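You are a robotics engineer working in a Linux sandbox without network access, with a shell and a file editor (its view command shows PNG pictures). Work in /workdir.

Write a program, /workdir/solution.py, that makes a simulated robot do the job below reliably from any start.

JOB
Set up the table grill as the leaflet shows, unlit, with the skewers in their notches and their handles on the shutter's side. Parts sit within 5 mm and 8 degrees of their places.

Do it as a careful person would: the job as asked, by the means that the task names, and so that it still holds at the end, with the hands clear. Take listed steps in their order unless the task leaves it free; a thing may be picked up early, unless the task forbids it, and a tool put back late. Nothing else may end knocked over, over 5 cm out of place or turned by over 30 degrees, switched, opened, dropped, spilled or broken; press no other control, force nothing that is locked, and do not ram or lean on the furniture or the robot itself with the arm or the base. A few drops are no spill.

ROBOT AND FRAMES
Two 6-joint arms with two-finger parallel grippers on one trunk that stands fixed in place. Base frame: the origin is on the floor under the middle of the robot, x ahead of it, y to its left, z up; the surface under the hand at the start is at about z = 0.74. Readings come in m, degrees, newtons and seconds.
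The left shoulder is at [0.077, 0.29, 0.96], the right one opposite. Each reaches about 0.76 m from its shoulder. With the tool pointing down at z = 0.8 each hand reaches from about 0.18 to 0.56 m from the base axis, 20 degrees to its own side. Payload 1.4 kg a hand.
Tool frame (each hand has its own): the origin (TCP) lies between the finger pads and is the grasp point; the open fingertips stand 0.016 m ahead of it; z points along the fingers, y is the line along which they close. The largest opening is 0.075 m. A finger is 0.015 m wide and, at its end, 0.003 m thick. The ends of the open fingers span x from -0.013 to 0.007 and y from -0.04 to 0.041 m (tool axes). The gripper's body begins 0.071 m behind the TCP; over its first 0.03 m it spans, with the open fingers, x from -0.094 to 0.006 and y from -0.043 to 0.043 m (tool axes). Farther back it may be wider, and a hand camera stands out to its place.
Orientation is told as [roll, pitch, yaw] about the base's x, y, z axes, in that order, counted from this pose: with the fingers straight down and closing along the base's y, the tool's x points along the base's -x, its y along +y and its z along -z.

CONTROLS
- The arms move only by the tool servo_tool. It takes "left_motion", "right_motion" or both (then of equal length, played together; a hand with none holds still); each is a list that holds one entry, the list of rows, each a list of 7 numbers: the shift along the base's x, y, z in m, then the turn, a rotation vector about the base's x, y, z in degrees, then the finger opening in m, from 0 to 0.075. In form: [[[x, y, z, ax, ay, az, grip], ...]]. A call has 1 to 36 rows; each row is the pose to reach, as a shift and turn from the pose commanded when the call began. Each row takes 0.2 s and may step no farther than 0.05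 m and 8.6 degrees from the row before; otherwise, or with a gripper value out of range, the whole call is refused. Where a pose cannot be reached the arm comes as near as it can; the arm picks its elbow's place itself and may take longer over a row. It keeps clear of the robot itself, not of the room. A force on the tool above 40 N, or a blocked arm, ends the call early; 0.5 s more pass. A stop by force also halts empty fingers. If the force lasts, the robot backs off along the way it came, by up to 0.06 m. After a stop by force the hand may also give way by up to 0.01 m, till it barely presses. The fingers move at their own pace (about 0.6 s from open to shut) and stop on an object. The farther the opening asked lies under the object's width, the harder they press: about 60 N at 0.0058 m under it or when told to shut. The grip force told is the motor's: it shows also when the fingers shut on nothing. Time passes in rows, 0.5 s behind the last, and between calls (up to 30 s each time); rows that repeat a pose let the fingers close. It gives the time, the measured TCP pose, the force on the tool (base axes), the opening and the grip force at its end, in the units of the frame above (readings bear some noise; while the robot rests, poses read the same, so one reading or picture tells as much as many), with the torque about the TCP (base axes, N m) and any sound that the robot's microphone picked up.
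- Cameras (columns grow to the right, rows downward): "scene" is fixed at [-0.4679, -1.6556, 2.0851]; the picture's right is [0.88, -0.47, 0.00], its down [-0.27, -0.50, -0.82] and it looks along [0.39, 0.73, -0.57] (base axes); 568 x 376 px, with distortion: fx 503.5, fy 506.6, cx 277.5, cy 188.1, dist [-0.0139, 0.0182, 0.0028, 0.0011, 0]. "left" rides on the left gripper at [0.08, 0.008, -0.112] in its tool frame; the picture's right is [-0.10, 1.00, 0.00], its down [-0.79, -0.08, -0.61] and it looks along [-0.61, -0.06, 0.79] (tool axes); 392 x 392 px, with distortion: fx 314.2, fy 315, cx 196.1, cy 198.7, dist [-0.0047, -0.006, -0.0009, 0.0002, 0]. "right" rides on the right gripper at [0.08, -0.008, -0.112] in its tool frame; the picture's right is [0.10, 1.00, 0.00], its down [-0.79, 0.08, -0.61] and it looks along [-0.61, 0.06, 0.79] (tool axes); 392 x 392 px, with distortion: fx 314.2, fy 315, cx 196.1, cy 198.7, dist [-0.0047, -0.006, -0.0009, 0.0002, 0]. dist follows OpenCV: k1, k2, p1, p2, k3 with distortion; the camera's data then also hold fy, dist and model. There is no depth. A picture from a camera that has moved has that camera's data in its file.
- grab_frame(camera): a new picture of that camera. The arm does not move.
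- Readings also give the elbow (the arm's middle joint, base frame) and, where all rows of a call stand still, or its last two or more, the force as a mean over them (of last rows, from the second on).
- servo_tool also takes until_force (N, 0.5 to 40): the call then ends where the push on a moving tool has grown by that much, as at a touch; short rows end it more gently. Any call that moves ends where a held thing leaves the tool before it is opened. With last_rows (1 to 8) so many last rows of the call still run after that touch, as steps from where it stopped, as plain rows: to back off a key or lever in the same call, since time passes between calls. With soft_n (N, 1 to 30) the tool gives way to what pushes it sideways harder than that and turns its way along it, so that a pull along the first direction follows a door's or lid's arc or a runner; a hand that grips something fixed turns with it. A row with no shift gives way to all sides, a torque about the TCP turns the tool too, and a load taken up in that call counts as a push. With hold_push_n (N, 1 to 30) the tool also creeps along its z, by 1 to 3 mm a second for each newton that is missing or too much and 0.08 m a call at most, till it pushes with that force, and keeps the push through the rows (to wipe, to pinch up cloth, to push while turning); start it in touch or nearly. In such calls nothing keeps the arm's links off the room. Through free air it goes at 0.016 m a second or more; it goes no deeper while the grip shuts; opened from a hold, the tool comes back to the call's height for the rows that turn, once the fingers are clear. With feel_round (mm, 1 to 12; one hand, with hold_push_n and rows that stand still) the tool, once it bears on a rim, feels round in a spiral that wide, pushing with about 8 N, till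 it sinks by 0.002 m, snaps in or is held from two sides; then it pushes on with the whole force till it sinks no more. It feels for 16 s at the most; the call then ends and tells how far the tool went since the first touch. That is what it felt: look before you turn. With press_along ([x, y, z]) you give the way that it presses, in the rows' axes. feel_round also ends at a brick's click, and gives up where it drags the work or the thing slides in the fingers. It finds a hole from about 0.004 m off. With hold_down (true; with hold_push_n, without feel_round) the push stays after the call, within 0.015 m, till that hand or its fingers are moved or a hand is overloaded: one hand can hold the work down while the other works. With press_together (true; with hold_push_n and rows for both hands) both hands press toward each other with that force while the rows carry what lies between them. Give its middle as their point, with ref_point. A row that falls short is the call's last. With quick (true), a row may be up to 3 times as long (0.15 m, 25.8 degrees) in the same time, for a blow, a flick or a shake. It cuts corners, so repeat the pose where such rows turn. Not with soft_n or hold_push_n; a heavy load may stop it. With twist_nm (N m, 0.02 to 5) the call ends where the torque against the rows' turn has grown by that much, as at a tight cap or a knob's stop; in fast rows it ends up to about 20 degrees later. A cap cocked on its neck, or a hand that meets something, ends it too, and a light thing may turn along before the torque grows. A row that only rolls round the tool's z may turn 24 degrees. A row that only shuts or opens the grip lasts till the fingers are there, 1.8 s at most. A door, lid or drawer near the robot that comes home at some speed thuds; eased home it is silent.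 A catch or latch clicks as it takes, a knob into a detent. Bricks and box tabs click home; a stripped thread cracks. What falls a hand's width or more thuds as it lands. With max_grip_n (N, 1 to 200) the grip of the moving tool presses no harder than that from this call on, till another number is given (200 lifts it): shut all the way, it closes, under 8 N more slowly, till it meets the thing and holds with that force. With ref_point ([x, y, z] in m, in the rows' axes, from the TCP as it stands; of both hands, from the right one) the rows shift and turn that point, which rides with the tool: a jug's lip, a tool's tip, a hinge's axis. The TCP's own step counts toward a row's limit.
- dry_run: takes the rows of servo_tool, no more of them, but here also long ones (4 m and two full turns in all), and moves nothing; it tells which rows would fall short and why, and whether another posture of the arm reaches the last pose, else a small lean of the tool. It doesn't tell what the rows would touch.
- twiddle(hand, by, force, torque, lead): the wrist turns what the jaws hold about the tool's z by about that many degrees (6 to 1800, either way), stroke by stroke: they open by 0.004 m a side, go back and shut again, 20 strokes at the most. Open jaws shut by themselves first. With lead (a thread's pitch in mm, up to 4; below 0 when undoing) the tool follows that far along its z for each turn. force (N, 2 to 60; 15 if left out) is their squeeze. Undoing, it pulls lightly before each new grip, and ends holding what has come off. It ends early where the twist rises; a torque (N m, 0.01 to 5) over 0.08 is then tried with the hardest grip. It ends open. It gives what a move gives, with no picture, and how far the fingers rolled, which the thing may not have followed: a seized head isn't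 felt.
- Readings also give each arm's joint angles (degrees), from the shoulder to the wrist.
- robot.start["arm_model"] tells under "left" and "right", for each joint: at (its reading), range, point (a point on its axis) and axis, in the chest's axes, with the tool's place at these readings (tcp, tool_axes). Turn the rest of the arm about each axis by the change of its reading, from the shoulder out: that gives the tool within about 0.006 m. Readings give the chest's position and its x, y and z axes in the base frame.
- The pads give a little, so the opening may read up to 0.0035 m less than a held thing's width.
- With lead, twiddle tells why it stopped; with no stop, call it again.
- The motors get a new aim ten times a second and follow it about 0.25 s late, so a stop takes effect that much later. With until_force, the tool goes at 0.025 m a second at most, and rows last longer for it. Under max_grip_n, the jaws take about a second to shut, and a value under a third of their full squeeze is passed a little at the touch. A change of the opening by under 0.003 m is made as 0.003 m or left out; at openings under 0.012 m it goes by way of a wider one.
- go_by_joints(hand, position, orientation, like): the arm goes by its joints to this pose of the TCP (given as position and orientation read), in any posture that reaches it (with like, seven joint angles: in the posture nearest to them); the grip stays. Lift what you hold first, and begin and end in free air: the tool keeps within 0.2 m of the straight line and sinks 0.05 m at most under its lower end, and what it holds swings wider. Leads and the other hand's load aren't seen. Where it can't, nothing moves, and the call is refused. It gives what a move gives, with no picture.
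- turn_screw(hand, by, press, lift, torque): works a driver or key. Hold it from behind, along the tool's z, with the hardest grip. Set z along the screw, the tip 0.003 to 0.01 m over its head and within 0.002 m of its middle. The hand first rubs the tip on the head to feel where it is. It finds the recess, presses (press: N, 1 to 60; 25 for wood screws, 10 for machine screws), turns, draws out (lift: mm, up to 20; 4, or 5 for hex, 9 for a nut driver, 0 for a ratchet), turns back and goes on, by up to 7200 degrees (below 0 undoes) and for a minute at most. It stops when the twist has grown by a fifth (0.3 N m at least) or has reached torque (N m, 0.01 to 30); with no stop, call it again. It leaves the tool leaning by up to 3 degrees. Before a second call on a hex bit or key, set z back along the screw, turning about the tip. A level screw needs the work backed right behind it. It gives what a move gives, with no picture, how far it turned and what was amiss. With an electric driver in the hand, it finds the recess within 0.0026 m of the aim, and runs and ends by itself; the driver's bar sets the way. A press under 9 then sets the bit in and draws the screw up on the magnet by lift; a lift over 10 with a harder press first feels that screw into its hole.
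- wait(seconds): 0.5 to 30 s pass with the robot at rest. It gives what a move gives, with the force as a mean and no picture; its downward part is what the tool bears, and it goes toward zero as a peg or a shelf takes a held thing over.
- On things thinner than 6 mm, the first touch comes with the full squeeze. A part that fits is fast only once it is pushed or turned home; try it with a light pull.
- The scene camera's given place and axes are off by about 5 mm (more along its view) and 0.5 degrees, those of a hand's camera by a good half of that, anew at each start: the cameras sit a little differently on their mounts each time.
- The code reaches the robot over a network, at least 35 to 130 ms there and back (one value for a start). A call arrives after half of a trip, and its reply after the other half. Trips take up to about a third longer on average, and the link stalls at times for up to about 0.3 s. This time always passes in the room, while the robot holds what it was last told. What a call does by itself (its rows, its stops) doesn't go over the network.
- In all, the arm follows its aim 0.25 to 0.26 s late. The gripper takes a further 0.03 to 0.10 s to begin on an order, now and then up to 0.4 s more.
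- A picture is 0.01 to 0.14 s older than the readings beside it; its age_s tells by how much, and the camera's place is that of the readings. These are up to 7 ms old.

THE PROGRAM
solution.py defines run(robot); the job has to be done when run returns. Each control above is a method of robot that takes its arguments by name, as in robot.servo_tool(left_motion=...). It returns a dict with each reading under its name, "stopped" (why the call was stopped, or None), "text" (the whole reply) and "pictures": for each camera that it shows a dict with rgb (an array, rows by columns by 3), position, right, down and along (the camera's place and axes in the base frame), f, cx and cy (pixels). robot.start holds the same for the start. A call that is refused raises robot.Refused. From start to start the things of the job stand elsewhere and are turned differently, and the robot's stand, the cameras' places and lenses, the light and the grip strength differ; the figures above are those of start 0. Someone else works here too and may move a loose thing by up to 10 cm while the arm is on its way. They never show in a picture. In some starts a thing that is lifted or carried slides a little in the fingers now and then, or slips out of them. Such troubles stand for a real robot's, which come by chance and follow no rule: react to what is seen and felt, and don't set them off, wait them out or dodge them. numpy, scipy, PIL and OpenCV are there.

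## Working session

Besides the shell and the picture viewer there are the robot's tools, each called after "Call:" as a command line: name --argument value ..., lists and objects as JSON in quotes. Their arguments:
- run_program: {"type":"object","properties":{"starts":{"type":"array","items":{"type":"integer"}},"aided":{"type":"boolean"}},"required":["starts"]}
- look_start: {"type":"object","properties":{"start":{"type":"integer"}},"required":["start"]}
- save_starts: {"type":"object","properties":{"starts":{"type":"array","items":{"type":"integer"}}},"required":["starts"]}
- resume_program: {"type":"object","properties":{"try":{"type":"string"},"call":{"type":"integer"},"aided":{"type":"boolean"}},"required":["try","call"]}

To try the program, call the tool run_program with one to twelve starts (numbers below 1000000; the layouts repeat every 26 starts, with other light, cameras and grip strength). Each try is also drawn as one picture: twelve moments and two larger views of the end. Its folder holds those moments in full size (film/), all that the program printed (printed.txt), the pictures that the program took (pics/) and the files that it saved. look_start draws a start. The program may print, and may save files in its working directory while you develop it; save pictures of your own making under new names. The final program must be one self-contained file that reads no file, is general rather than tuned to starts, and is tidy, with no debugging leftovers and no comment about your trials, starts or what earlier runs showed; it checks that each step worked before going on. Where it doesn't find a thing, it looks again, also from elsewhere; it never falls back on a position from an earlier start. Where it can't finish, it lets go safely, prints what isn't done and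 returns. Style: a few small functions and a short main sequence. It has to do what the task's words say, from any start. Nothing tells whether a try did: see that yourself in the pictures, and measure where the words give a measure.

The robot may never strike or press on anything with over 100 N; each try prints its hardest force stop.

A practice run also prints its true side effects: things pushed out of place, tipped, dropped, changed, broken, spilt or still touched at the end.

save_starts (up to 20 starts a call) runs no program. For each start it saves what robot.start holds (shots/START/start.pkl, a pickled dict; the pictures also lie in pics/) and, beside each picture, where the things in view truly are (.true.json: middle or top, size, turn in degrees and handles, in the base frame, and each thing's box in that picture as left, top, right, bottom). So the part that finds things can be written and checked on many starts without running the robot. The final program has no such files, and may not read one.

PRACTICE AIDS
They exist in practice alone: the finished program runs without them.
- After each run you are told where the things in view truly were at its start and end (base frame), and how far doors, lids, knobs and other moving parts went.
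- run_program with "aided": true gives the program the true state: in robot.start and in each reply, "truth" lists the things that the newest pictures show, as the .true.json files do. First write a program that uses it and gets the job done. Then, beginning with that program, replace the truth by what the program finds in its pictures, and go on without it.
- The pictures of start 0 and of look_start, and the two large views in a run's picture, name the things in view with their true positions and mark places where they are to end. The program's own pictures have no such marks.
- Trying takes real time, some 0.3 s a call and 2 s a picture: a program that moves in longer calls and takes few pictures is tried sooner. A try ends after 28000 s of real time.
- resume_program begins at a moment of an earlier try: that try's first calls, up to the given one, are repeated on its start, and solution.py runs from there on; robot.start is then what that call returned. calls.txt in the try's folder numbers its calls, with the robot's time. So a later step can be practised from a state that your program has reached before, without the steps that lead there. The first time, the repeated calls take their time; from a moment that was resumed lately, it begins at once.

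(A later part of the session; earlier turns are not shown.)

```bash
cd /workdir; cat src/e_find.py src/f_bench.py; cat x_main.py x_dbg.py
```

```text
# ---------------------------------------------------------------- finding things

CELL = 3 * MM
WORK_PLACE = (-0.48, 0.42, -0.268, 0.32)  # x from, x to, y from, y to, seen from the grill
SKEWERS = ('chicken', 'leek')
# What each kind looks like from above: its height, and patches (colour, weight, x from, x to, y from, y to).


def patch(colour, length, width):
    """A rectangle of one colour with none of that colour round it."""
    x, y = length / 2, width / 2
    sides = (-x, x, y + 4, y + 12), (-x, x, -y - 12, -y - 4), (x + 4, x + 12, -y, y), (-x - 12, -x - 4, -y, y)
    return [(colour, 1, -x, x, -y, y)] + [(colour, weight, *side) for weight, side in zip((-.3, -.3, -.2, -.2), sides)]


HANDLE = [(AMBER, 0.2, -98, -72, -4, 4), (AMBER, -0.1, -98, -72, 9, 17), (AMBER, -0.1, -98, -72, -17, -9)]
PATTERNS = {
    'leaflet': (4, [(PALE, 1, -210, 210, 3, 15), (PALE, -0.8, -210, 210, -15, -3), (PALE, -0.2, 216, 250, 3, 15),
                    (PALE, -0.2, -250, -216, 3, 15)]),
    'platter': (5, patch(PALE, 188, 258)),
    'pan': (6, patch(PALE, 196, 72) + [(DARK, 0.15, -15, 15, -8, 8)]),
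    'grate': (4, patch(DARK, 108, 95)),
    'rail': (23, patch(PALE, 258, 8)),
    'charcoal': (12, patch(DARK, 82, 24)),
    'chicken': (13, patch(RED, 72, 26) + HANDLE),
    'leek': (13, patch(GREEN, 70, 28) + HANDLE),
    'holder': (14, patch(AMBER, 70, 32) + [(RED, 0.8, -35, 35, -16, 16)]),
}


def from_above(shots, frame, extent, height, screens, images):
    """The shots' images blended on a level plane in the frame, and where any of them shows it."""
    x, y = np.meshgrid(np.arange(*extent[:2], CELL), np.arange(*extent[2:], CELL), indexing='ij')
    points = apply(frame, np.stack([x, y, np.full(x.shape, height)], -1))
    total, weights = 0, 0
    for shot in shots:
        eye = shot.eye
        local = apply(inv(eye), points)
        pixels, distance = project(shot.picture, local), norm(local, axis=-1)
        seen = lookup(shot.free, pixels) & (local[..., Z] > 0)
        for boxes, pose in screens:
            seen[seen] = ~hidden(apply(inv(pose), points[seen]), (inv(pose) @ eye)[:3, 3], boxes)
        weight = seen * ((eye[Z, 3] - points[..., Z]) / distance) ** 8 / distance ** 2
        total, weights = total + weight * lookup(images(shot), pixels), weights + weight
    return np.float32(total / (weights + 1e-9)), weights > 0


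def matches(maps, patches, frame, extent, angles, count):
    """The best places of a pattern in the maps, each as a score and a pose."""
    reach = int(np.hypot(*np.abs([p[2:] for p in patches]).reshape(-1, 2, 2).max((0, 2))) * MM / CELL) + 1
    u, v = np.mgrid[-reach:reach + 1, -reach:reach + 1] * CELL / MM
    scores = np.zeros((len(angles),) + maps.shape[1:], np.float32)
    for score, angle in zip(scores, angles):
        x, y, kernels = u * np.cos(angle) + v * np.sin(angle), v * np.cos(angle) - u * np.sin(angle), {}
        for colour, weight, x0, x1, y0, y1 in patches:
            inside = (np.minimum(np.minimum(x - x0, x1 - x), np.minimum(y - y0, y1 - y)) * MM / CELL + 0.5).clip(0, 1)
            kernels[colour] = kernels.get(colour, 0) + weight * inside / inside.sum()
        for colour, kernel in kernels.items():
            score += cv2.filter2D(maps[colour], -1, np.float32(kernel), borderType=cv2.BORDER_CONSTANT)
    best, which = scores.max(0), scores.argmax(0)
    peaks = np.argwhere(best == maximum_filter(best, 7))
    return [(best[i, j], frame @ shift(extent[0] + i * CELL, extent[2] + j * CELL) @ turn(Z, angles[which[i, j]]))
            for i, j in peaks[np.argsort(-best[tuple(peaks.T)])[:count]]]


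def grill_guesses(shot):
    """Places where bright strips look like the grill's rim."""
    frame, extent = shift(z=TABLE), (0.1, 0.8, -0.45, 0.75)
    light, seen = from_above([shot], frame, extent, 0.1, [], lambda shot: np.log(shot.tones.sum(-1) + 3))
    fine, coarse = (cv2.GaussianBlur(light, (0, 0), s) / (cv2.GaussianBlur(np.float32(seen), (0, 0), s) + 1e-6) for s in (1.3, 5))
    ridges = ((fine - coarse) / 0.06).clip(-1, 1) * seen
    rim = [(0, 0.35, -130, 130, 50, 66), (0, 0.35, -130, 130, -66, -50), (0, 0.15, 114, 130, -38, 38),
           (0, 0.15, -130, -114, -38, 38)]
    return matches(ridges[None], rim, frame, extent, np.arange(-180, 0, 4) * DEG, 4)


def detect(shots, grill, wanted, screens):
    """The likeliest poses of the wanted things (a list of kinds) on the table, each with its kind and score."""
    found = []
    for kind in filter(wanted.count, PATTERNS):
        height, patches = PATTERNS[kind]
        maps, seen = from_above(shots, grill.pose, WORK_PLACE, height * MM, screens, lambda shot: shot.colours)
        angles = np.zeros(1) if kind == 'leaflet' else np.arange(0, 360 if kind in SKEWERS else 180, 3) * DEG
        for score, pose in matches(maps, patches, grill.pose, WORK_PLACE, angles, 30):
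            points = apply(pose, SHAPES[kind].skin * (0.8, 0.5, 1))
            taken = [(k, p) for k, p, _ in found if k != 'platter' or kind not in SKEWERS]
            if score > 0.3 and [k for k, *_ in found].count(kind) < wanted.count(kind) and not any(
                    covers(*other, points) > 0.15 for other in taken):
                found.append((kind, pose, score))
    return found


def covers(kind, pose, points):
    """The share of the points that lie over a thing; a leaflet's picture reaches far behind it."""
    bounds = SHAPES[kind].bounds[:2] + (((-0.05, 0.05), (0, 0.4)) if kind == 'leaflet' else 0)
    local = apply(inv(pose), points)[:, :2]
    return np.mean(((local > bounds[:, 0]) & (local < bounds[:, 1])).all(1))


# ---------------------------------------------------------------- the robot at its work place

PARKED = np.array([0, -25, 95, 84, 0, 0]) * DEG
KIT = ['leaflet', 'platter', 'holder', 'pan'] + 2 * ['grate', 'rail', 'leek'] + 3 * ['chicken'] + 4 * ['charcoal']
LYING = six((5, 5, 0.3), (0.3, 0.3, 5))  # the doubt about a thing on the table whose place is known roughly
# How closely each kind comes to rest at its place.
RESTING = {
    'shutter': six((0.9, 0.8, 0.3), (1.5, 0.3, 0.8)),
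    'pan': six((1.5, 1.5, 0.3), (0.3, 0.3, 0.7)),
    'grate': six((1.5, 1, 0.3), (0.3, 0.3, 1)),
    'charcoal': six((3, 3, 0.4), (4, 0.7, 3)),
    'rail': six((2, 0.5, 0.3), (2, 0.2, 0.3)),
    'chicken': six((2, 1, 0.5), (5, 0.4, 0.7)),
}
RESTING['leek'] = RESTING['chicken']


class Bench:
    """Both arms and all the things that they have found."""

    def __init__(self, robot):
        self.arms = [Arm(robot, side) for side in ('left', 'right')]
        self.grill, self.things, self.failed_grips = None, [], []
        for arm in self.arms:
            arm.find_fingertips(arm.lens)

    def obstacles(self, arm, without=None):
        fixed = [(SHAPES['trunk'], np.eye(4)), (SHAPES['shoulders'], np.eye(4))]
        fixed += [(SHAPES['hand'], other.pose_for(BELIEF.values, PARKED)) for other in self.arms if other is not arm]
        if not self.grill:
            return fixed + [(SHAPES['unknown'], np.eye(4))]
        fixed += [(SHAPES[kind], self.grill.pose) for kind in ('grill', 'beyond', 'unsurveyed')[:2 if self.things else 3]]
        return fixed + [(thing.shape, thing.pose) for thing in self.things if thing not in (without, arm.held)]

    def screens(self):
        """What hides the table from the cameras."""
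        return [(SHAPES['trunk'].boxes, shift(0.012)), (self.grill.shape.bounds[None], self.grill.pose)]

    def go(self, arm, joints):
        """Takes an arm to these joint angles, once the other one is out of the way."""
        for other in self.arms:
            if other is not arm and norm(other.joints - PARKED) > 0.1:
                other.play(route(other, PARKED, self.obstacles(other)))
        arm.play(route(arm, joints, self.obstacles(arm)), 0.7 if arm.held else 1.0)

    def best_look(self, arm, tools, worth):
        """A shot from that one of the tool's poses which is worth most; None if none is worth anything."""
        joints = arm.joints_for(tools[arm.slack(tools) > 3 * DEG][:350])
        joints = joints[arm_room(arm, joints, self.obstacles(arm)) > 0.022]
        if len(joints):
            ranks = worth(arm.pose_for(BELIEF.values, joints)) * np.exp(-0.06 * norm(joints - arm.joints, axis=1))
            if ranks.max() > 0:
                self.go(arm, joints[ranks.argmax()])
                return arm.look()

    def look_at(self, arm, thing, distances=(0.15, 0.33), near=None, unlike=()):
        """A telling shot of a thing: from close to the tool's pose near, if given, and from other sides than unlike."""
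        if near is None:
            tools = viewpoints(thing.middle + RNG.normal(size=(50, 3)) * (0.02, 0.02, 0), *distances)
        else:
            moves = RNG.uniform((-1, -1, 0, -1, -1, -1), 1, (350, 6)) * six((90, 90, 100), 20) * RNG.uniform(size=(350, 1))
            tools = shift(*near[:3, 3]) @ twist(moves) @ shift(*-near[:3, 3]) @ near
        screens = [(SHAPES['trunk'].boxes, np.eye(4))] + [(other.shape.cores, other.pose) for other in [self.grill]
                                                          if other is not thing]

        def worth(tools):
            away = 0 if near is None else norm(untwist(inv(near) @ tools) / six(200, 60), axis=1)
            eyes = (tools @ inv(arm.pose) @ arm.camera.pose)[:, :3, 3]
            apart = np.prod([np.minimum(norm(eyes - shot.eye[:3, 3], axis=1), 0.13) for shot in unlike], 0)
            return precision(arm, tools, thing, screens) * np.exp(-away) * apart
        shot = self.best_look(arm, tools, worth)
        if not shot:
            raise Trouble('no way to look at the %s' % thing.kind)
        return shot

    def sight(self, shot, thing, pose=None):
        return shot.sight(thing, [self.grill] + self.things, pose)

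    def locate(self, shot, thing, least=0.5, leeways=()):
        return shot.locate(thing, [self.grill] + self.things, least, leeways) >= least

    def check_grill(self, shot):
        """Refines the grill's place and the arm's calibration; tells whether the shot agrees with them."""
        count = len(self.sight(shot, self.grill).points)
        return count < 60 or self.locate(shot, self.grill, 0.6, [LYING] * (count > 200)) or count < 200

    def find_grill(self):
        """Makes sure of the grill's place; searches for it if it is not there."""
        arm = max(self.arms, key=lambda arm: norm(arm.joints - PARKED))
        if self.grill and any(self.locate(self.look_at(arm, self.grill, (0.25, 0.45)), self.grill, 0.68, [LYING]) for _ in range(2)):
            return
        known, self.grill = self.grill, None
        grill = known or Thing('grill', np.eye(4), LYING)
        for attempt in range(12):
            arm = self.arms[attempt % 3 == 1]
            spot = np.array([(0.5, 0.1, 0.82), (0.5, -0.05, 0.82), (0.42, 0.35, 0.82)][attempt % 3])
            area = spot + RNG.normal(size=(60, 3)) * (0.06, 0.1, 0)
            shot = self.best_look(arm, viewpoints(spot + RNG.normal(size=(50, 3)) * 0.03, 0.27, 0.42), lambda tools: np.sqrt(
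                in_sight(arm, tools, area, [])).mean(1) * (abs(tools[:, Y, 3]) < 0.34))
            if shot and self.recognise_grill(shot, grill):
                return
        self.grill = known
        raise Trouble('the grill was not found')

    def recognise_grill(self, shot, grill):
        """Whether the shot shows the grill and closer looks bear it out."""
        spread = np.diag(six((20, 20, 12), (3, 3, 5)) ** 2)
        guesses = [(*fit([shot.sight(grill, pose=pose)], spread), pose) for _, pose in grill_guesses(shot)]
        move, _, share, pose = max(guesses, key=lambda guess: guess[2])
        pose, before = pose @ twist(move), (grill.base, BELIEF.values.copy(), BELIEF.spread.copy())
        grill.put(shift(*pose[:2, 3], TABLE) @ turn(Z, np.arctan2(pose[Y, X], pose[X, X])), six((50, 50, 0.1), (0.1, 0.1, 20)))
        if share >= 0.7 and len(shot.sight(grill).points) > 600 and shot.locate(grill, least=0.7, start=pose) >= 0.7:
            self.grill = grill
            if all(self.locate(self.look_at(shot.arm, grill, (0.22, 0.4)), grill, 0.68) for _ in range(2)):
                return True
        self.grill, (grill.base, BELIEF.values, BELIEF.spread) = None, before
        return False

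    def survey(self, wanted):
        """Looks over the whole work place until the wanted kinds of things are found there."""
        x, y = combinations(np.arange(-0.46, 0.41, 0.025), np.arange(-0.26, 0.29, 0.025))
        spots = np.c_[x, y, np.full(len(x), 0.01)]
        spots = spots[(box_distance(spots, self.grill.shape.bounds[None])[:, 0] > 0.015) & ((y < 0.21) | (x < -0.25))]
        spots, shots = apply(self.grill.pose, spots), []
        for enough in (0.55, 0.75, 0.9):
            seen = np.zeros(len(spots))
            for arm in sorted(self.arms, key=lambda arm: -norm(arm.joints - PARKED)):
                self.sweep(arm, spots, seen, enough, shots)
            found = detect(shots, self.grill, wanted, self.screens())
            if len(found) == len(wanted):
                break
        return found, shots

    def sweep(self, arm, spots, seen, enough, shots):
        """Takes shots until the arm's side of the spots has been seen well enough."""
        mine = norm(spots - arm.foot.base[:3, 3], axis=1) < norm(spots - arm.foot.base[:3, 3] * (1, -1, 1), axis=1) + 0.04

        def gain(tools):
            return (in_sight(arm, tools, spots[mine], self.screens()).clip(0, enough) - seen[mine]).clip(0).sum(1) - 1.5
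        if not any(shot.arm is arm for shot in shots) and mine.sum() > 20:
            shots.append(self.look_at(arm, self.grill, (0.22, 0.45)))
            self.check_grill(shots[-1])
        for _ in range(10):
            open_spots = spots[mine & (seen < enough)]
            shot = len(open_spots) and self.best_look(arm, viewpoints(open_spots, 0.24, 0.44), gain)
            if not shot:
                return
            self.check_grill(shot)
            np.maximum(seen, in_sight(arm, arm.pose[None], spots, self.screens())[0], out=seen)
            shots.append(shot)

    def find_things(self):
        """Finds all that lies on the table, afresh."""
        kept = [thing for thing in self.things if thing.carrier is self.grill or thing.kind == 'leaflet']
        wanted = list((Counter(KIT) - Counter(thing.kind for thing in kept)).elements())
        found, shots = self.survey(wanted)
        self.things = kept
        for kind, pose, _ in found:
            if kind in SKEWERS and any(covers(*other[:2], pose[None, :3, 3]) for other in found if other[0] == 'platter'):
                pose = shift(z=4 * MM) @ pose
            self.things.append(Thing(kind, pose @ turn(X, -30 * DEG * (kind == 'leaflet')), LYING))
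        for thing in self.things:
            if thing not in kept and thing.kind != 'leaflet':
                self.locate(max(shots, key=lambda shot: len(shot.sight(thing, [self.grill]).points) / norm(
                    shot.eye[:3, 3] - thing.middle) ** 0.5), thing, 0.55)
        if not any(thing.kind == 'shutter' for thing in kept):
            self.things += [Thing('shutter', shift(z=4 * MM), RESTING['shutter'], thing) for thing in self.things
                            if thing.kind == 'holder']
def run(robot):
    robot=Spy(robot)
    bench=Bench(robot);carries=0
    try:
        for k in range(6):
            try:
                back_off(bench)
                bench.find_grill()
                empty_hands(bench)
                bench.find_things()
                while pending(bench) and carries<26:
                    checkpoint(len(pending(bench)));carries+=1
                    advance(bench,*pending(bench)[0])
                break
            except Trouble as e:
                log('FAILED',e);print(D.n,str(e)[:60])
                if 'no way to handle' in str(e):break
        for a in bench.arms:bench.go(a,PARKED)
        print('left',len(pending(bench)),'carries',carries)
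        if D.G is not None:verdict(robot)
    except Exception:
        log(traceback.format_exc());print(traceback.format_exc().splitlines()[-1])
    pickle.dump(D.rec,open('rec.pkl','wb'))
# ---- debugging harness (not part of the final program)
import pickle,time,os,traceback,sys
from PIL import Image,ImageDraw
np.set_printoptions(precision=1,suppress=True,linewidth=200)
KIND={'ash pan':'pan','fire grate':'grate','charcoal stick':'charcoal','vent shutter':'shutter','skewer rail':'rail','chicken skewer':'chicken','leek skewer':'leek','clay table grill':'grill','shutter holder':'holder','skewer platter':'platter'}
class D: n=0;truth=[];bench=None;t0=time.time();c0=time.process_time();f=None;last=None;rec=[]
def log(*a):
    D.f=D.f or open('log.txt','w');print('[%d]'%D.n,*a,file=D.f,flush=True)
class Spy:
    def __init__(s,r):s.r=r;s.start=r.start;s.Refused=r.Refused
    def __getattr__(s,k):
        def f(**a):
            r=getattr(s.r,k)(**a);D.n+=1;D.last=r
            D.rec.append((a,{q:v for q,v in r.items() if q not in('pictures','text')}))
            if k=='grab_frame':
                D.truth=r.get('truth',[])
                for t in D.truth:
                    if KIND.get(t['name'])=='grill':D.G=shift(*t['centre'])@turn(Z,t['yaw']*DEG)@shift(0,5.45*MM,-.05)
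            if r.get('stopped'):log('STOPPED',r['stopped'])
            for l in r.get('text','').split('\n'):
                if any(w in l for w in('sound','thud','click','heard')):log('TEXT',l[:200])
            return r
        return f
D.G=None
def s6(T):v=untwist(T)/six(1,1);return '(%.1f %.1f %.1f|%.1f %.1f %.1f)'%tuple(v)
def overlay(shot,thing):
    if not hasattr(shot,'im'):shot.im=Image.fromarray(shot.picture['rgb']).resize((784,784),Image.BICUBIC);shot.n=D.n
    b=D.bench;s=shot.sight(thing,[b.grill]+b.things if b and b.grill else []);px=project(shot.picture,apply(s.pose,s.points))
    d=ImageDraw.Draw(shot.im)
    for u,v in px*2+0.5:d.rectangle((u-.5,v-.5,u+.5,v+.5),fill=(0,255,0) if thing.kind!='grill' else (255,0,255))
    os.makedirs('ov',exist_ok=True);shot.im.save('ov/%03d.jpg'%shot.n,quality=88)
    return len(px)
def true_of(th):
    """the nearest true thing of that kind: its middle in the true grill's frame, and its record"""
    b=D.bench
    if D.G is None or not b.grill:return None
    m=apply(inv(b.grill.pose),th.middle[None])[0]
    tr=[(apply(inv(D.G),np.array([t['centre']]))[0],t) for t in D.truth if KIND.get(t['name'])==th.kind]
    return min(tr,key=lambda p:norm(p[0]-m)) if tr else None
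def err(th):
    t=true_of(th)
    if t is None:return ''
    if th.kind=='grill':return (th.pose-D.G)[:3,3]*1000
    return '%s tilt %d'%((apply(inv(D.bench.grill.pose),th.middle[None])[0]-t[0])*1000,t[1]['tilt'])
def off_place(p,t):
    k=KIND[t['name']];d,pl=min(((p-apply(pl,SHAPES[k].middle[None])[0],pl) for kk,pl in STEPS if kk==k),key=lambda d:norm(d[0]))
    if k=='grate':d=d+pl[:3,3]*(1.5/57.5,0,0)
    return d*1000,(t['yaw']-np.arctan2(D.G[Y,X],D.G[X,X])/DEG+90)%180-90,t['tilt']
def truly(th):
    t=true_of(th)
    return '' if t is None else 'TRUE %s yaw %.0f tilt %.0f'%off_place(*t)
_fit=fit
def fit(*a):
    r=_fit(*a);D.shares.append(r[2]);return r
D.shares=[]
_locate=Shot.locate
def locate(shot,thing,others=(),least=0.5,*a,**k):
    before=inv(shot.eye)@thing.pose;D.shares=[]
    share=_locate(shot,thing,others,least,*a,**k)
    if thing.kind!='hand':
        n=overlay(shot,thing);after=inv(shot.eye)@thing.pose
        log('  loc',shot.arm.side[0],thing.kind,'/'.join('%.2f'%s+'*'*int(s==share and len(D.shares)>1) for s in D.shares),n,'moved',s6(inv(before)@after),'vs truth',err(thing))
    return share
Shot.locate=locate
_fwl=fit_with_leeway
def fit_with_leeway(sights,*a):
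    D.shares=[];D.sights=sights;return _fwl(sights,*a)
_inspect=inspect
def inspect(bench,arm,part):
    try:_inspect(bench,arm,part)
    finally:
        for s in D.sights:
            if s.shape is part.shape:overlay(s.view,part)
        log('  inspected',part.kind,'/'.join('%.2f'%s for s in D.shares),'err',err(part),truly(part))
_let_go=let_go
def let_go(bench,arm,place,opening,rise):
    part=arm.held;log('  before release',truly(part))
    if D.G is not None and part.kind=='charcoal':
        arm.set_grip(opening);arm.robot.grab_frame(camera=arm.side);log('  opened',truly(part))
    return _let_go(bench,arm,place,opening,rise)
def verdict(robot):
    """true offsets of what shows at the end"""
    seen={}
    for c in('scene','left','right'):
        robot.grab_frame(camera=c)
        for t in D.truth:seen[t['name'],tuple(t['centre'])]=t
    out=[]
    for t in seen.values():
        if KIND.get(t['name']) in dict(STEPS):
            d,yaw,tilt=off_place(apply(inv(D.G),np.array([t['centre']]))[0],t);log('END',KIND[t['name']],d,'yaw %.0f tilt %.0f'%(yaw,tilt))
            out.append('%s %.1f'%(KIND[t['name']][:4],norm(d))+(' %d/%d'%(yaw,tilt) if max(abs(yaw),tilt)>4 else ''))
    print(len(out),'seen;',', '.join(sorted(o for o in out if float(o.split()[1])>3 or '/' in o)))
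def traced(owner,name,after=None):
    f=getattr(owner,name) if owner else globals()[name]
    def g(*a,**k):
        t=time.process_time()
        try:r=f(*a,**k)
        except Trouble as e:
            if not getattr(e,'told',0):log('TROUBLE in',name,':',e);e.told=1
            raise
        if after:after(r,time.process_time()-t,*a,**k)
        return r
    if owner:setattr(owner,name,g)
    else:globals()[name]=g
traced(Arm,'move',lambda r,t,arm,*a,**k:log('  move miss(base)',(arm.pose-a[-1])[:3,3]*1000,'rot',untwist(inv(a[-1])@arm.pose)[3:]/DEG,'F',arm.force))
traced(Arm,'set_grip',lambda r,t,arm,w,**k:log('  grip %.1f -> %.1f'%(w*1000,arm.width*1000)))
traced(Bench,'go',lambda r,t,b,arm,j:log('  go',arm.side[0],j/DEG,'miss',(arm.joints-j)/DEG,'%.1fs'%t))
traced(None,'cheapest',lambda r,t,*a,**k:log('  cheapest %.1f %.1fs'%(r[0],t)))
traced(Bench,'find_things',lambda r,t,b:log('things',Counter(t.kind for t in b.things),'%.0fs'%t))
_init=Bench.__init__
def init(b,robot):D.bench=b;_init(b,robot)
Bench.__init__=init
def checkpoint(extra=None):
    b=D.bench;rs=[a.robot for a in b.arms]
    for a in b.arms:a.robot=None
    ids={id(o):i for i,o in enumerate(b.arms+[b.grill]+b.things)}
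    def fr(f):return (f.slots,f.base,ids.get(id(f.carrier)))
    st=dict(n=D.n,v=BELIEF.values,s=BELIEF.spread,rng=RNG.bit_generator.state,extra=extra,things=[(t.kind,fr(t)) for t in [b.grill]+b.things],
        arms=[dict(camera=fr(a.camera),held=ids.get(id(a.held)),**{k:getattr(a,k) for k in('joints','grip','width','reading','lens')}) for a in b.arms])
    os.makedirs('ck',exist_ok=True);pickle.dump(st,open('ck/%d.pkl'%D.n,'wb'))
    for a,r in zip(b.arms,rs):a.robot=r
    log('CHECKPOINT',extra,'cpu %.0f wall %.0f'%(time.process_time()-D.c0,time.time()-D.t0))
def restore(st,robot):
    b=Bench.__new__(Bench);D.bench=b;D.n=st['n']
    if robot is not None:robot.start=dict(robot.start,pictures={s:a['lens'] for s,a in zip(('left','right'),st['arms'])})
    b.arms=[Arm(robot,s) for s in('left','right')];b.failed_grips=[]
    T=[Thing(k,np.eye(4),LYING) for k,_ in st['things']];b.grill,b.things=T[0],T[1:];objs=b.arms+T
    def fr(f,v):f.slots,f.base,f.carrier=v[0],v[1],None if v[2] is None else objs[v[2]]
    for t,(_,v) in zip(T,st['things']):fr(t,v)
    for a,s in zip(b.arms,st['arms']):
        fr(a.camera,s['camera']);a.held=None if s['held'] is None else objs[s['held']]
        for k in('joints','grip','width','reading','lens'):setattr(a,k,s[k])
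    BELIEF.values,BELIEF.spread=st['v'],st['s'];RNG.bit_generator.state=st['rng']
    return b
```

```bash
cd /workdir; cat src/b_see.py; cat t16.py; cat x_tow.py
```

```text
# ---------------------------------------------------------------- pictures

def camera_pose(picture):
    pose = shift(*picture['position'])
    pose[:3, :3] = Rotation.from_matrix(np.array([picture[key] for key in ('right', 'down', 'along')]).T).as_matrix()
    return pose


def project(lens, points):
    """The pixels of points given in the camera's frame."""
    depth = np.maximum(points[..., Z], 1e-3)
    x, y = (points[..., X] / depth).clip(-1.5, 1.5), (points[..., Y] / depth).clip(-1.5, 1.5)
    k1, k2, p1, p2 = lens['dist'][:4]
    r = x * x + y * y
    scale = 1 + k1 * r + k2 * r * r
    return np.stack([lens['cx'] + lens['f'] * (x * scale + 2 * p1 * x * y + p2 * (r + 2 * x * x)),
                     lens['cy'] + lens['fy'] * (y * scale + p1 * (r + 2 * y * y) + 2 * p2 * x * y)], -1)


def lookup(image, pixels):
    """The image's values at the pixels, nought outside."""
    column, row = np.moveaxis(np.rint(pixels).astype(int), -1, 0)
    height, width = image.shape[-2:]
    inside = (column >= 0) & (column < width) & (row >= 0) & (row < height)
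    return image[..., row.clip(0, height - 1), column.clip(0, width - 1)] * inside


def unobstructed(lens, mount, width):
    """Which pixels the hand's own gripper leaves free."""
    free = np.zeros(lens['rgb'].shape[:2], np.uint8)
    free[1:-1, 1:-1] = 1
    body = np.array(list(itertools.product((-0.094, 0.007), (-0.07, 0.07), (-0.064, -0.09))))
    for piece in finger_pieces(width) + [body]:
        cv2.fillConvexPoly(free, cv2.convexHull(np.rint(project(lens, apply(inv(mount), piece))).astype(np.int32)), 0)
    return cv2.erode(free, np.ones((7, 7), np.uint8)) > 0


DARK, PALE, RED, AMBER, GREEN = range(5)


class View:
    """A picture of a hand camera, and the means to fit shapes to it."""

    def __init__(self, picture, free):
        self.picture, self.free = picture, free
        self.tones = cv2.GaussianBlur(np.sqrt(picture['rgb'].astype(np.float32)), (0, 0), 0.7)

    @cached_property
    def edge_maps(self):
        """For two blurs and twelve directions, how much edge there is near each pixel."""
        dx, dy = (cv2.Sobel(self.tones, cv2.CV_32F, *order) / 8 for order in ((1, 0), (0, 1)))
        strongest = (dx * dx + dy * dy).argmax(-1)[..., None]
        dx, dy = (np.take_along_axis(d, strongest, -1)[..., 0] for d in (dx, dy))
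        strength, angle = np.minimum(np.hypot(dx, dy), 0.4) * self.free, np.arctan2(dy, dx)
        sharp = [strength * np.square(np.square(np.square(np.cos(angle - k * np.pi / 12)))) for k in range(12)]
        return [[cv2.GaussianBlur(edges, (0, 0), blur) for edges in sharp] for blur in (2.5, 1.3)]

    @cached_property
    def colours(self):
        """How well each pixel suits each of the COLOURS, judged against the wood of the table."""
        logs = np.log(cv2.GaussianBlur(self.picture['rgb'].astype(np.float32), (0, 0), 0.8) + 4)
        light, warm, green = np.moveaxis(logs @ np.float32([[1 / 3, 1, -0.45], [1 / 3, 0, 1], [1 / 3, -1, -0.55]]), -1, 0)
        wood = self.free * np.exp(-((warm - 0.42) / 0.12) ** 2 - ((green - 0.02) / 0.05) ** 2) + 1e-6
        for _ in range(3):
            warm, green = warm - np.average(warm, weights=wood), green - np.average(green, weights=wood)
            wood = self.free * np.exp(-(warm / 0.09) ** 2 - (green / 0.025) ** 2) + 1e-6
        warm = warm - (cv2.medianBlur(np.uint8(warm.clip(0, 0.3) * 255), 101) / 255) * (warm / 0.1).clip(0, 1)  # shade is warmer
        light = light - np.average(light, weights=wood)
        light = light - cv2.blur(light * wood, (91, 91)) / (cv2.blur(wood, (91, 91)) + 0.01)
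        grey, ruddy = expit((-0.17 - warm) / 0.03) * expit((0.04 - green) / 0.02), expit((warm - 0.2) / 0.05)
        yellow = expit((green - 0.09 * warm + 0.01) / 0.02)
        leek = expit((green - 0.09) / 0.02) * expit((0.2 - warm) / 0.04)
        return np.float32([grey * expit(-light / 0.06), grey * expit(light / 0.06), ruddy * (1 - yellow), ruddy * yellow, leek])

    def nearest_edges(self, pixels, normals, reach):
        """How far along each normal the likeliest edge lies, and whether there is one."""
        steps = np.arange(-reach - 1, reach + 1.1, 0.5)
        across = pixels[:, None] + steps[:, None] * normals[:, None]
        profile = np.mean([cv2.remap(self.tones, (across + k * normals[:, None, ::-1] * (1, -1)).astype(np.float32),
                                     None, cv2.INTER_LINEAR, borderMode=cv2.BORDER_REPLICATE) for k in range(-2, 3)], 0)
        slope = norm(profile[:, 2:] - profile[:, :-2], axis=-1)
        before, here, after, steps = slope[:, :-2], slope[:, 1:-1], slope[:, 2:], steps[2:-2]
        peaks = (here >= before) & (here > after) & (here > 0.2)
        score = peaks * np.minimum(here, 1.5) * np.exp(-(steps / reach) ** 2)
        best = np.arange(len(pixels)), score.argmax(1)
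        fine = 0.25 * (before - after)[best] / np.minimum((before - 2 * here + after)[best], -1e-6)
        return steps[best[1]] + fine.clip(-0.25, 0.25), peaks[best]


class Sight:
    """The outline of a shape in a view. The shape's pose is given in the camera's frame, as are those of the blockers."""

    def __init__(self, view, shape, pose, blockers):
        self.view, self.shape, self.pose, self.blockers = view, shape, pose, blockers
        points, ways, swells = shape.outline(inv(pose)[:3, 3])
        seen = lookup(view.free, project(view.picture, apply(pose, points)))
        for other, place in [(shape, pose), *blockers]:
            local, eye = apply(inv(place) @ pose, points), inv(place)[:3, 3]
            if other is shape or hidden(local[seen], eye, other.bounds[None]).any():
                seen[seen] = ~hidden(local[seen], eye, other.cores)
        self.points, self.swells, rough = points[seen], swells[seen], np.flatnonzero(seen) >= shape.edges.shape[1]
        along = np.diff(project(view.picture, apply(pose, self.points + np.multiply.outer((0, MM), ways[seen]))), axis=0)[0]
        normals, self.weights = unit(along)[:, ::-1] * (-1, 1), np.minimum(norm(along, axis=1), 1) + 1e-9
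        # A lump's contour may be some pixels off; points that run in a rare direction have more votes.
        self.normals = normals * (1 + rough * 0.6 * MM * view.picture['f'] / norm(apply(pose, self.points), axis=1))[:, None]
        rarity = np.sum(normals @ inv(normals.T * self.weights @ normals + 3 * np.eye(2)) * normals, 1)
        self.votes = np.sqrt(self.weights) * (1 + self.weights.sum() * rarity)

    def moved(self, move):
        return Sight(self.view, self.shape, self.pose @ twist(move), self.blockers)

    def scores(self, level, moves):
        """How well the outline lies on blurred edges after each of the twists."""
        marks = np.cumsum(self.votes)
        some = np.searchsorted(marks, np.linspace(0, marks[-1], 120, endpoint=False))
        bins = np.rint(np.arctan2(*self.normals[some].T[::-1]) * 12 / np.pi).astype(int) % 12
        pixels = project(self.view.picture, apply(self.pose @ twist(moves), self.points[some]))
        return sum(lookup(edges, pixels[:, bins == k]).sum(1) for k, edges in enumerate(self.view.edge_maps[level]))

    def misfits(self, poses, swells, reach):
        """For each point: how a step from the first pose and swell to each later one moves it across the outline, how far
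        off the nearest edge lies, how far that can be trusted, and its votes."""
        pixels = project(self.view.picture, apply(poses, self.points + swells[:, None, None] * self.swells))
        offsets, found = self.view.nearest_edges(pixels[0], self.normals, reach)
        steps = np.sum((pixels[1:] - pixels[0]) * self.normals, -1) / np.sum(self.normals ** 2, -1)
        return np.c_[steps.T, offsets, found * self.weights * min(2, 300 / len(found)), self.votes]


def fit(sights, spread):
    """The twist that lays a shape on the pictures, its covariance, and the share of the outline that fits."""
    return max((fine_fit(sights, spread, start) for start in [np.zeros(6), *rough_fits(sights, spread)]),
               key=lambda fit: fit[2] - 0.004 * fit[0] @ inv(spread) @ fit[0])


def fit_with_leeway(sights, spread, leeways):
    """A fit, and by which of the leeways it takes the shape to have moved: by none, unless that fits clearly better."""
    best, merit = None, -1
    for rank, leeway in enumerate((np.zeros(6), *leeways)):
        if merit < 1 - 0.08 * rank:
            move, left, share = fit(sights, spread + np.diag(leeway ** 2))
            if share - 0.08 * rank > merit:
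                best, merit = (move, left, share, leeway), share - 0.08 * rank
    return best


def rough_fits(sights, spread):
    """A few unlike twists, out of many drawn from the spread (a covariance), that lay the outline on edges."""
    sights, best = [sight for sight in sights if len(sight.points) >= 12], np.zeros((1, 6))
    for level, scale, count in ((0, 1.3, 1500), (0, 0.35, 600), (1, 0.2, 600), (1, 0.1, 600)) * bool(sights):
        tries = np.resize(best, (count, 6)) + scale * RNG.normal(size=(count, 6)) @ np.linalg.cholesky(spread).T
        scores = sum(sight.scores(level, tries) for sight in sights) * (1 - 0.004 * np.sum(tries @ inv(spread) * tries, 1))
        tries, best = tries[np.argsort(-scores)], []
        pixels = np.hstack([project(s.view.picture, apply(s.pose @ twist(tries), s.shape.foot)) for s in sights])
        while len(tries) and len(best) < 20:
            best.append(tries[0])
            unlike = norm(pixels - pixels[0], axis=2).mean(1) > 4
            tries, pixels = tries[unlike], pixels[unlike]
    return best[:5]


def fine_fit(sights, spread, start):
    move, firmness = np.r_[start, 0], inv(block_diag(spread, 1))
    poses, sights = [sight.pose for sight in sights], [sight.moved(start) for sight in sights]
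    for reach in (4, 3, 2, 2, 1.5):
        nudged = move + 1e-5 * np.eye(8, 7, -1)
        rows = [sight.misfits(pose @ twist(nudged[:, :6]), nudged[:, 6], reach)
                for pose, sight in zip(poses, sights) if len(sight.points) >= 12]
        if not rows:
            return np.zeros(6), spread, 0.0
        rows = np.vstack(rows)
        slopes, (offsets, weights, votes), step = rows[:, :7] / 1e-5, rows[:, 7:].T, np.zeros(7)
        for _ in range(5):
            misfit = offsets - slopes @ step
            trust = weights / (1 + (misfit / (0.35 * reach)) ** 2)
            left = inv(slopes.T * trust @ slopes + firmness)
            step = left @ (slopes.T @ (trust * offsets) - firmness @ move)
        move = move + step
    return move[:6], left[:6, :6], np.average((weights > 0) & (np.abs(misfit) < 1), weights=votes)
# offline run with a perfect robot and the true layout
import sys,os,time
os.makedirs('/tmp/fake',exist_ok=True)
exec(open('/workdir/core.py').read());exec(open('/workdir/x_dbg.py').read())
import core,t14,ds
from cam import start
class Fake:
    class Refused(Exception):pass
    def __init__(s,n):
        s.start=start(n);s.r={k:v for k,v in s.start.items()};s.width=0.01
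    def grab_frame(s,camera):
        a=next(a for a in D.bench.arms if a.side==camera);c=a.reading@a.camera.base
        return dict(pictures={camera:dict(s.start['pictures'][camera],position=c[:3,3],right=c[:3,0],down=c[:3,1],along=c[:3,2])})
    def servo_tool(s,**k):
        for side in('left','right'):
            if side+'_motion' in k:
                rows=np.array(k[side+'_motion'][0]);d=np.diff(np.vstack([0*rows[0],rows]),axis=0)
                assert len(rows)<=36 and norm(d[:,:3],axis=1).max()<=.05
                R=Rotation.from_rotvec(np.vstack([[0,0,0],rows[:,3:6]]),degrees=True);assert (R[1:]*R[:-1].inv()).magnitude().max()<8.6*DEG
                s.r[side+'_position']=s.r[side+'_position']+rows[-1,:3]
                s.r[side+'_orientation']=(R[-1]*Rotation.from_euler('xyz',s.r[side+'_orientation'],degrees=True)).as_euler('xyz',degrees=True)
                s.r[side+'_gripper_width']=max(rows[-1,6],s.width)
        return dict(s.r,stopped=None)
Shot.locate=lambda *a,**k:1.0
fit_with_leeway=lambda s,sp,l:(setattr(D,'sights',[]),(np.zeros(6),sp,1.0,0))[1]
_take=take
def take(bench,pick,grip):
    R.width=grips(pick.part.kind)[2][grip];out.append('%s %s%.1f'%(pick.part.kind[:3],pick.arm.side[0],pick.least[grip]));_take(bench,pick,grip)
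_ch=cheapest
def cheapest(plans,*a):
    r=_ch(plans,*a);D.cost=r[0];return r
_pc=plan_carry
def plan_carry(*a):
    r=_pc(*a);out.append('|%.1f'%D.cost);return r
def layout(n):
    return pickle.load(open('/workdir/layouts.pkl','rb'))[n]
if __name__=='__main__':
  for n in map(int,sys.argv[1:]):
    os.chdir('/workdir');R=Fake(n);BELIEF.__init__();T,leaf=layout(n);b=Bench(Spy(R));out=[];t0=time.time();os.chdir('/tmp/fake')
    for k,p in T:
        t=Thing(k,p,LYING)
        if k=='grill':b.grill=t
        else:b.things.append(t)
    b.things.append(Thing('leaflet',b.grill.pose@shift(*leaf)@turn(X,-30*DEG),LYING))
    for _ in range(24):
        if not pending(b):break
        kind,place=pending(b)[0]
        try:advance(b,kind,place)
        except Trouble as e:
            part=next((a.held for a in b.arms if a.held),None) or [t for t in b.things if t.kind==kind and not seated(t)][0]
            out.append('[%s %.2f %.2f]'%(e,*part.middle[:2]));part.put(place,LYING,b.grill)
            for a in b.arms:a.held=None
    print(n,round(time.time()-t0),' '.join(out),flush=True)
def grip_test(bench,arm,part,x,z,w,lean,skew,squeeze):
    tilt,flip=combinations(np.arange(-20,50,5),(0,180))
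    H=shift(x*MM,0,z*MM)@turn(Z,(flip+skew)*DEG)@turn(X,lean*DEG*np.cos(flip*DEG))@turn(Y,-tilt*DEG)@DOWN@shift(*-PAD);op=(w/np.cos(skew*DEG)+9+.4*abs(skew))*MM
    tools=part.pose@H;dn=np.array([5.5*MM,op/2+2.5*MM,TIP])*abs(tools[:,Z,:3]);rise=(part.pose[Z,3]+4*MM-tools[:,Z,3]+dn.sum(-1)).clip(0,5*MM);tools=shift(z=rise)@tools
    ok=np.flatnonzero((arm.slack(tools)>0)&(hand_room(tools,op,bench.obstacles(arm,part))>0.5*MM))
    if not len(ok):print('  no way',part.kind,x,lean);return
    i=ok[abs(tilt[ok]).argmin()];g=inv(part.pose)@tools[i]
    arm.set_grip(op);bench.go(arm,arm.joints_for(part.pose@g@shift(z=-BACK)));find_again(bench,arm.look(),part,LYING/2)
    arm.move(part.pose@g@shift(z=-.025));find_again(bench,arm.look(),part,LYING/5)
    arm.move(part.pose@g@shift(z=-.008));m=arm.move(part.pose@g);t0=arm.pose
    arm.set_grip(0,max_grip_n=squeeze);w1=arm.width;arm.look();a=true_of(part)[1]
    arm.move(shift(z=.03)@t0);arm.robot.wait(seconds=3);arm.look();b=true_of(part)[1]
    arm.move(shift(z=.002)@t0);arm.set_grip(op);arm.move(arm.pose@shift(z=-.05));shot=arm.look();c=true_of(part)[1]
    print(' ',part.kind,'x',x,'lean',lean,'skew',skew,'tilt',tilt[i],'rise %.1f miss %.1f w %.1f'%(rise[i]*1000,m*1000,w1*1000),'|',' '.join('z%.0f y%.0f t%d'%(t['centre'][2]*1000-740,t['yaw'],t['tilt']) for t in(a,b,c)))
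    t=c;T=shift(t['centre'][0],t['centre'][1],t['foot_top_z'][0])@turn(Z,t['yaw']*DEG+90*DEG)@shift(0.017)
    P=bench.grill.pose@inv(D.G)@T;part.put(shift(*P[:2,3],part.pose[Z,3])@turn(Z,np.arctan2(P[1,0],P[0,0])),LYING)
def slide_test(bench,arm,end,d):
    grill=bench.grill;tilt,flip=combinations(np.arange(-20,50,5),(0,180))
    tools=grill.pose@shift(end*.122,0,.091)@turn(Z,(90+flip)*DEG)@turn(Y,-tilt*DEG)@DOWN@shift(*-PAD)
    ok=np.flatnonzero((arm.slack(tools)>3*DEG)&(hand_room(tools,.032,bench.obstacles(arm))>3*MM));i=ok[abs(tilt[ok]).argmin()];g=inv(grill.pose)@tools[i]
    arm.set_grip(.032);bench.go(arm,arm.joints_for(grill.pose@g@shift(z=-BACK)));bench.check_grill(arm.look());G0=D.G
    arm.move(grill.pose@g@shift(z=-.01));arm.move(grill.pose@g);arm.set_grip(0,max_grip_n=200);f0=arm.force
    d=np.array(d)*MM;w=end*.122*d[1]/(.09**2+.122**2);new=grill.pose@shift(d[0],d[1]-w*end*.122)@turn(Z,w);target=new@g;lag=np.zeros(3)
    for _ in range(3):
        arm.move(shift(*lag)@target,pace=.15,touch=True);lag+=(target-arm.pose)[:3,3]*(1,1,0);arm.look();print('   lag',lag*1000,'F',arm.force-f0,s6(inv(G0)@D.G),true_of(grill)[1]['tilt'])
    arm.move(arm.pose);arm.set_grip(.032);arm.move(shift(z=.05)@arm.pose);arm.look();print('  planned',s6(inv(grill.pose)@new),'true',s6(inv(G0)@D.G))
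    grill.put(grill.pose@inv(G0)@D.G,LYING);bench.find_grill()
def run(robot):
    robot=Spy(robot);bench=Bench(robot)
    bench.find_grill();bench.find_things();checkpoint()
    def near(p):return min(bench.arms,key=lambda a:norm(p.middle-a.foot.base[:3,3]))
    def inward(p):return -np.sign(p.pose[:2,1]@(near(p).foot.base[:2,3]-p.middle[:2]))
    s=min((t for t in bench.things if t.kind in SKEWERS and t.pose[Z,3]<TABLE+.002),key=lambda p:-abs(apply(inv(bench.grill.pose),p.middle[None])[0,0]));i=inward(s)
    for t in[(0,11.5,28,24*i,0,10),(0,11.5,28,32*i,0,10),(-85,10.5,9,32*i,0,10),(0,11.5,28,24*i,20,10),(54,10.5,3.5,40*i,0,10)]:
        try:grip_test(bench,near(s),s,*t)
        except Trouble as e:print('  trouble',e);back_off(bench)
    try:
        slide_test(bench,bench.arms[0],-1,(15,-25));slide_test(bench,bench.arms[0],-1,(-15,25))
    except Trouble as e:print('  trouble',e);back_off(bench)
    for a in bench.arms:bench.go(a,PARKED)
```

```bash
cd /workdir; ls runs | tail -30 | tr '\n' ' '; ls runs/019* | head; cat ed.py; cat far3.py; grep -h STOPPED runs/*/*/log.txt 2>/dev/null | sed 's/^\[[0-9]*\] //' | cut -c1-90 | sort | uniq -c | sort -rn | head
```

```text
017_start1 017_start10 017_start12 017_start13 017_start14 017_start22 017_start3 017_start4 017_start5 017_start6 017_start8 018_start0 018_start6 019_start33 019_start35 019_start36 019_start41 019_start42 019_start43 019_start44 019_start45 019_start46 019_start47 019_start50 019_start51 020_start13 020_start16 020_start17 021_start17 021_start9 runs/019_start33:
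calls.txt
ck
film
film.png
log.txt
ov
pics
printed.txt
rec.pkl
def sub(f,*pairs):
    f=f if f.startswith('x_') or f.startswith('t') else 'src/'+f
    s=open(f).read()
    for a,b in zip(pairs[::2],pairs[1::2]):
        assert s.count(a)==1,(f,a,s.count(a));s=s.replace(a,b)
    open(f,'w').write(s)
def cut(f,a,b,new):
    f=f if f.startswith('x_') or f.startswith('t') else 'src/'+f
    s=open(f).read();assert s.count(a)==1,(f,a,s.count(a));i=s.index(a);j=s.index(b,i+1) if b else len(s)
    open(f,'w').write(s[:i]+new+s[j:])
import sys
exec(open('/workdir/far.py').read().split("if __name__=='__main__':\n  for n in range")[0])
CAM=float(sys.argv[1])*MM
pts,spr,rad=hand_balls();rad[rad==0.028]=CAM
HARD=[(1,'chicken'),(11,'charcoal'),(15,'charcoal'),(16,'charcoal'),(24,'charcoal')]
for n,kind in HARD:
    b=bench(n);all_=b.things
    def farness(p):return min(norm((p.middle-a.foot.base[:3,3])[:2]) for a in b.arms)+.2*(abs(apply(inv(b.grill.pose),p.middle[None])[0,0])<.2)*(p.middle[0]>b.grill.pose[0,3])
    part=max((t for t in all_ if t.kind==kind),key=farness)
    b.things=[t for t in all_ if t is part or t.kind not in ORDER or (ORDER.index(t.kind)>ORDER.index(part.kind) and part.kind!='chicken')]
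    G=b.grill.base;q=inv(G)@part.pose;out=['at %d,%d yaw %d:'%(*q[:2,3]*1000,np.arctan2(q[1,0],q[0,0])/DEG)];s=-np.sign(q[0,3])
    for dx,dy,a in((0,0,0),(45,0,0),(-45,0,0),(0,-45,0),(32,-32,0),(0,0,20),(40,0,20),(90,0,0),(150,0,0)):
        b.grill.base=G@shift(s*dx*MM,dy*MM)@turn(Z,s*a*DEG)
        try:c=cheapest([[(pick_stop(b,a_,part,part.pose,True),)] for a_ in b.arms])[0]
        except Trouble:c=np.inf
        out.append('%d,%d,%d=%.0f'%(dx,dy,a,c))
    print(n,kind,' '.join(out),flush=True)
```

```bash
cd /workdir; cat far.py | head -40; for f in runs/*/log.txt; do grep -H -E "STOPPED" $f | sed 's/runs\///; s/\/log.txt//' | cut -c1-130; done | tail -40
```

```text
# the cheapest pick of every part, with all loose parts but the fixed ones taken away
import sys
exec(open('/workdir/t16.py').read().split("if __name__")[0])
def bench(n):
    global R
    os.chdir('/workdir');R=Fake(n);BELIEF.__init__();T,leaf=layout(n);b=Bench(Spy(R));os.chdir('/tmp/fake')
    for k,p in T:
        t=Thing(k,p,LYING)
        if k=='grill':b.grill=t
        else:b.things.append(t)
    b.things.append(Thing('leaflet',b.grill.pose@shift(*leaf)@turn(X,-30*DEG),LYING))
    return b
ORDER=['shutter','pan','grate','charcoal','rail','chicken','leek']
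if __name__=='__main__':
  for n in range(26):
    b=bench(n);all_=b.things;out=[]
    for part in all_:
        if part.kind not in ORDER:continue
        b.things=[t for t in all_ if t is part or t.kind not in ORDER or (ORDER.index(t.kind)>ORDER.index(part.kind) and part.kind!='chicken')]
        try:c=cheapest([[(pick_stop(b,a,part,part.pose,True),)] for a in b.arms])[0]
        except Trouble:c=np.inf
        if c>6:
            m=part.middle;a=min(b.arms,key=lambda a:norm(m-a.foot.base[:3,3]));d=(m-a.foot.base[:3,3])[:2]
            out.append('%s %.1f r%.3f a%d'%(part.kind,c,norm(d),(np.arctan2(part.pose[Y,X],part.pose[X,X])-np.arctan2(d[1],d[0]))/DEG%180))
    print(n,'%.2f'%b.grill.pose[0,3],' | '.join(out),flush=True)
012_start2:[141] STOPPED stopped in row 4 (right hand): the held thing left the tool; the commanded pose is now the measured one
013_start0:[42] STOPPED stopped in row 2 (left hand): the arm was blocked (forearm on something outside); the commanded pose is no
013_start4:[87] STOPPED stopped in row 1 (left hand): the force on the tool passed its limit at 40 N (the readings are from after 
013_start4:[88] STOPPED stopped in row 3 (left hand): the force on the tool passed its limit at 40 N (the readings are from after 
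013_start4:[89] STOPPED stopped in row 3 (left hand): the force on the tool passed its limit at 40 N (the readings are from after 
013_start4:[90] STOPPED stopped in row 2 (left hand): the force on the tool passed its limit at 40 N (the readings are from after 
013_start4:[94] STOPPED stopped in row 4 (left hand): the force on the tool passed its limit at 40 N (the readings are from after 
013_start4:[96] STOPPED stopped in row 1 (left hand): the force on the tool passed its limit at 40 N (the readings are from after 
015_start2:[44] STOPPED stopped in row 4 (left hand): the force on the tool passed its limit at 50 N (the readings are from after 
015_start3:[51] STOPPED stopped in row 2 (left hand): the force on the tool passed its limit at 48 N (the readings are from after 
019_start35:[169] STOPPED stopped in row 10 (right hand): the held thing left the tool; the commanded pose is now the measured one
019_start43:[120] STOPPED stopped in row 5 (right hand): the held thing left the tool; the commanded pose is now the measured one
019_start47:[125] STOPPED stopped in row 5 (right hand): the held thing left the tool; the commanded pose is now the measured one
019_start47:[279] STOPPED stopped in row 5 (right hand): the held thing left the tool; the commanded pose is now the measured one
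021_start17:[89] STOPPED stopped in row 3 (left hand): the held thing left the tool; the commanded pose is now the measured one
```

```bash
cd /workdir; for f in runs/01[2-9]*/log.txt; do grep -H -E "FAILED" $f | sed 's/runs\///; s/\/log.txt//; s/FAILED //' | cut -c1-85; done | grep -v '^013' | tail -70; grep -h "^left" runs/019*/printed.txt | tr '\n' ';'
```

```text
015_start7:[119] no way to handle the shutter
015_start7:[147] no way to handle the shutter
015_start7:[177] no way to handle the shutter
016_start0:[66] the shutter is not where it was
016_start0:[102] the shutter is not where it was
016_start0:[141] the shutter was not gripped well
016_start0:[181] the shutter was not gripped well
016_start0:[218] the shutter is not where it was
016_start12:[87] no way to handle the shutter
016_start12:[116] no way to handle the shutter
016_start12:[148] no way to handle the shutter
016_start12:[180] no way to handle the shutter
016_start12:[209] no way to handle the shutter
016_start14:[86] no way to handle the shutter
016_start14:[112] no way to handle the shutter
016_start14:[138] no way to handle the shutter
016_start14:[167] no way to handle the shutter
016_start14:[193] no way to handle the shutter
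016_start2:[65] the pan is not where it was
016_start3:[120] no way to handle the grate
016_start3:[152] no way to handle the grate
016_start3:[181] no way to handle the grate
016_start3:[213] no way to handle the grate
016_start3:[247] no way to handle the grate
016_start4:[176] the fingers did not get round the charcoal
016_start4:[215] something is in the way to the charcoal
016_start4:[251] the charcoal is not where it was
016_start4:[286] something is in the way to the charcoal
016_start4:[390] the grill is not where it was
016_start6:[40] the fingers did not get round the shutter
016_start6:[275] no way to handle the charcoal
016_start6:[305] no way to handle the charcoal
016_start6:[336] no way to handle the charcoal
016_start6:[364] no way to handle the charcoal
016_start7:[198] the fingers did not get round the charcoal
018_start0:[237] no way to handle the charcoal
018_start0:[268] no way to handle the charcoal
018_start0:[296] no way to handle the charcoal
018_start0:[330] no way to handle the charcoal
018_start0:[361] no way to handle the charcoal
018_start6:[152] the charcoal is not where it was
018_start6:[267] the fingers did not get round the charcoal
018_start6:[303] the fingers did not get round the charcoal
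018_start6:[494] the fingers did not get round the leek
018_start6:[530] the fingers did not get round the leek
019_start35:[169] stopped in row 10 (right hand): the held thing left the tool; the c
019_start35:[210] the grate is not where it was
019_start35:[246] the grate is not where it was
019_start35:[280] the grate is not where it was
019_start35:[318] the grate is not where it was
019_start35:[356] the grate is not where it was
019_start41:[150] no way to handle the charcoal
019_start42:[145] the charcoal is not where it was
019_start42:[209] no way to handle the charcoal
019_start43:[120] stopped in row 5 (right hand): the held thing left the tool; the co
019_start43:[158] the grate is not where it was
019_start43:[551] the leek does not go into its place
019_start43:[555] no way to handle the leek
019_start44:[231] no way to handle the charcoal
019_start45:[386] no way to look at the grill
019_start45:[390] no way to handle the leek
019_start46:[93] the grate is not where it was
019_start46:[335] the rail does not go into its place
019_start46:[428] the rail does not go into its place
019_start46:[432] no way to handle the rail
019_start47:[125] stopped in row 5 (right hand): the held thing left the tool; the co
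019_start47:[279] stopped in row 5 (right hand): the held thing left the tool; the co
019_start50:[226] no way to handle the charcoal
019_start51:[62] the pan is not where it was
019_start51:[92] no way to handle the pan
left 0 carries 16;left 12 carries 10;left 0 carries 18;left 11 carries 5;left 11 carries 7;left 2 carries 17;left 9 carries 7;left 2 carries 14;left 7 carries 11;left 0 carries 19;left 8 carries 8;left 14 carries 3;
```

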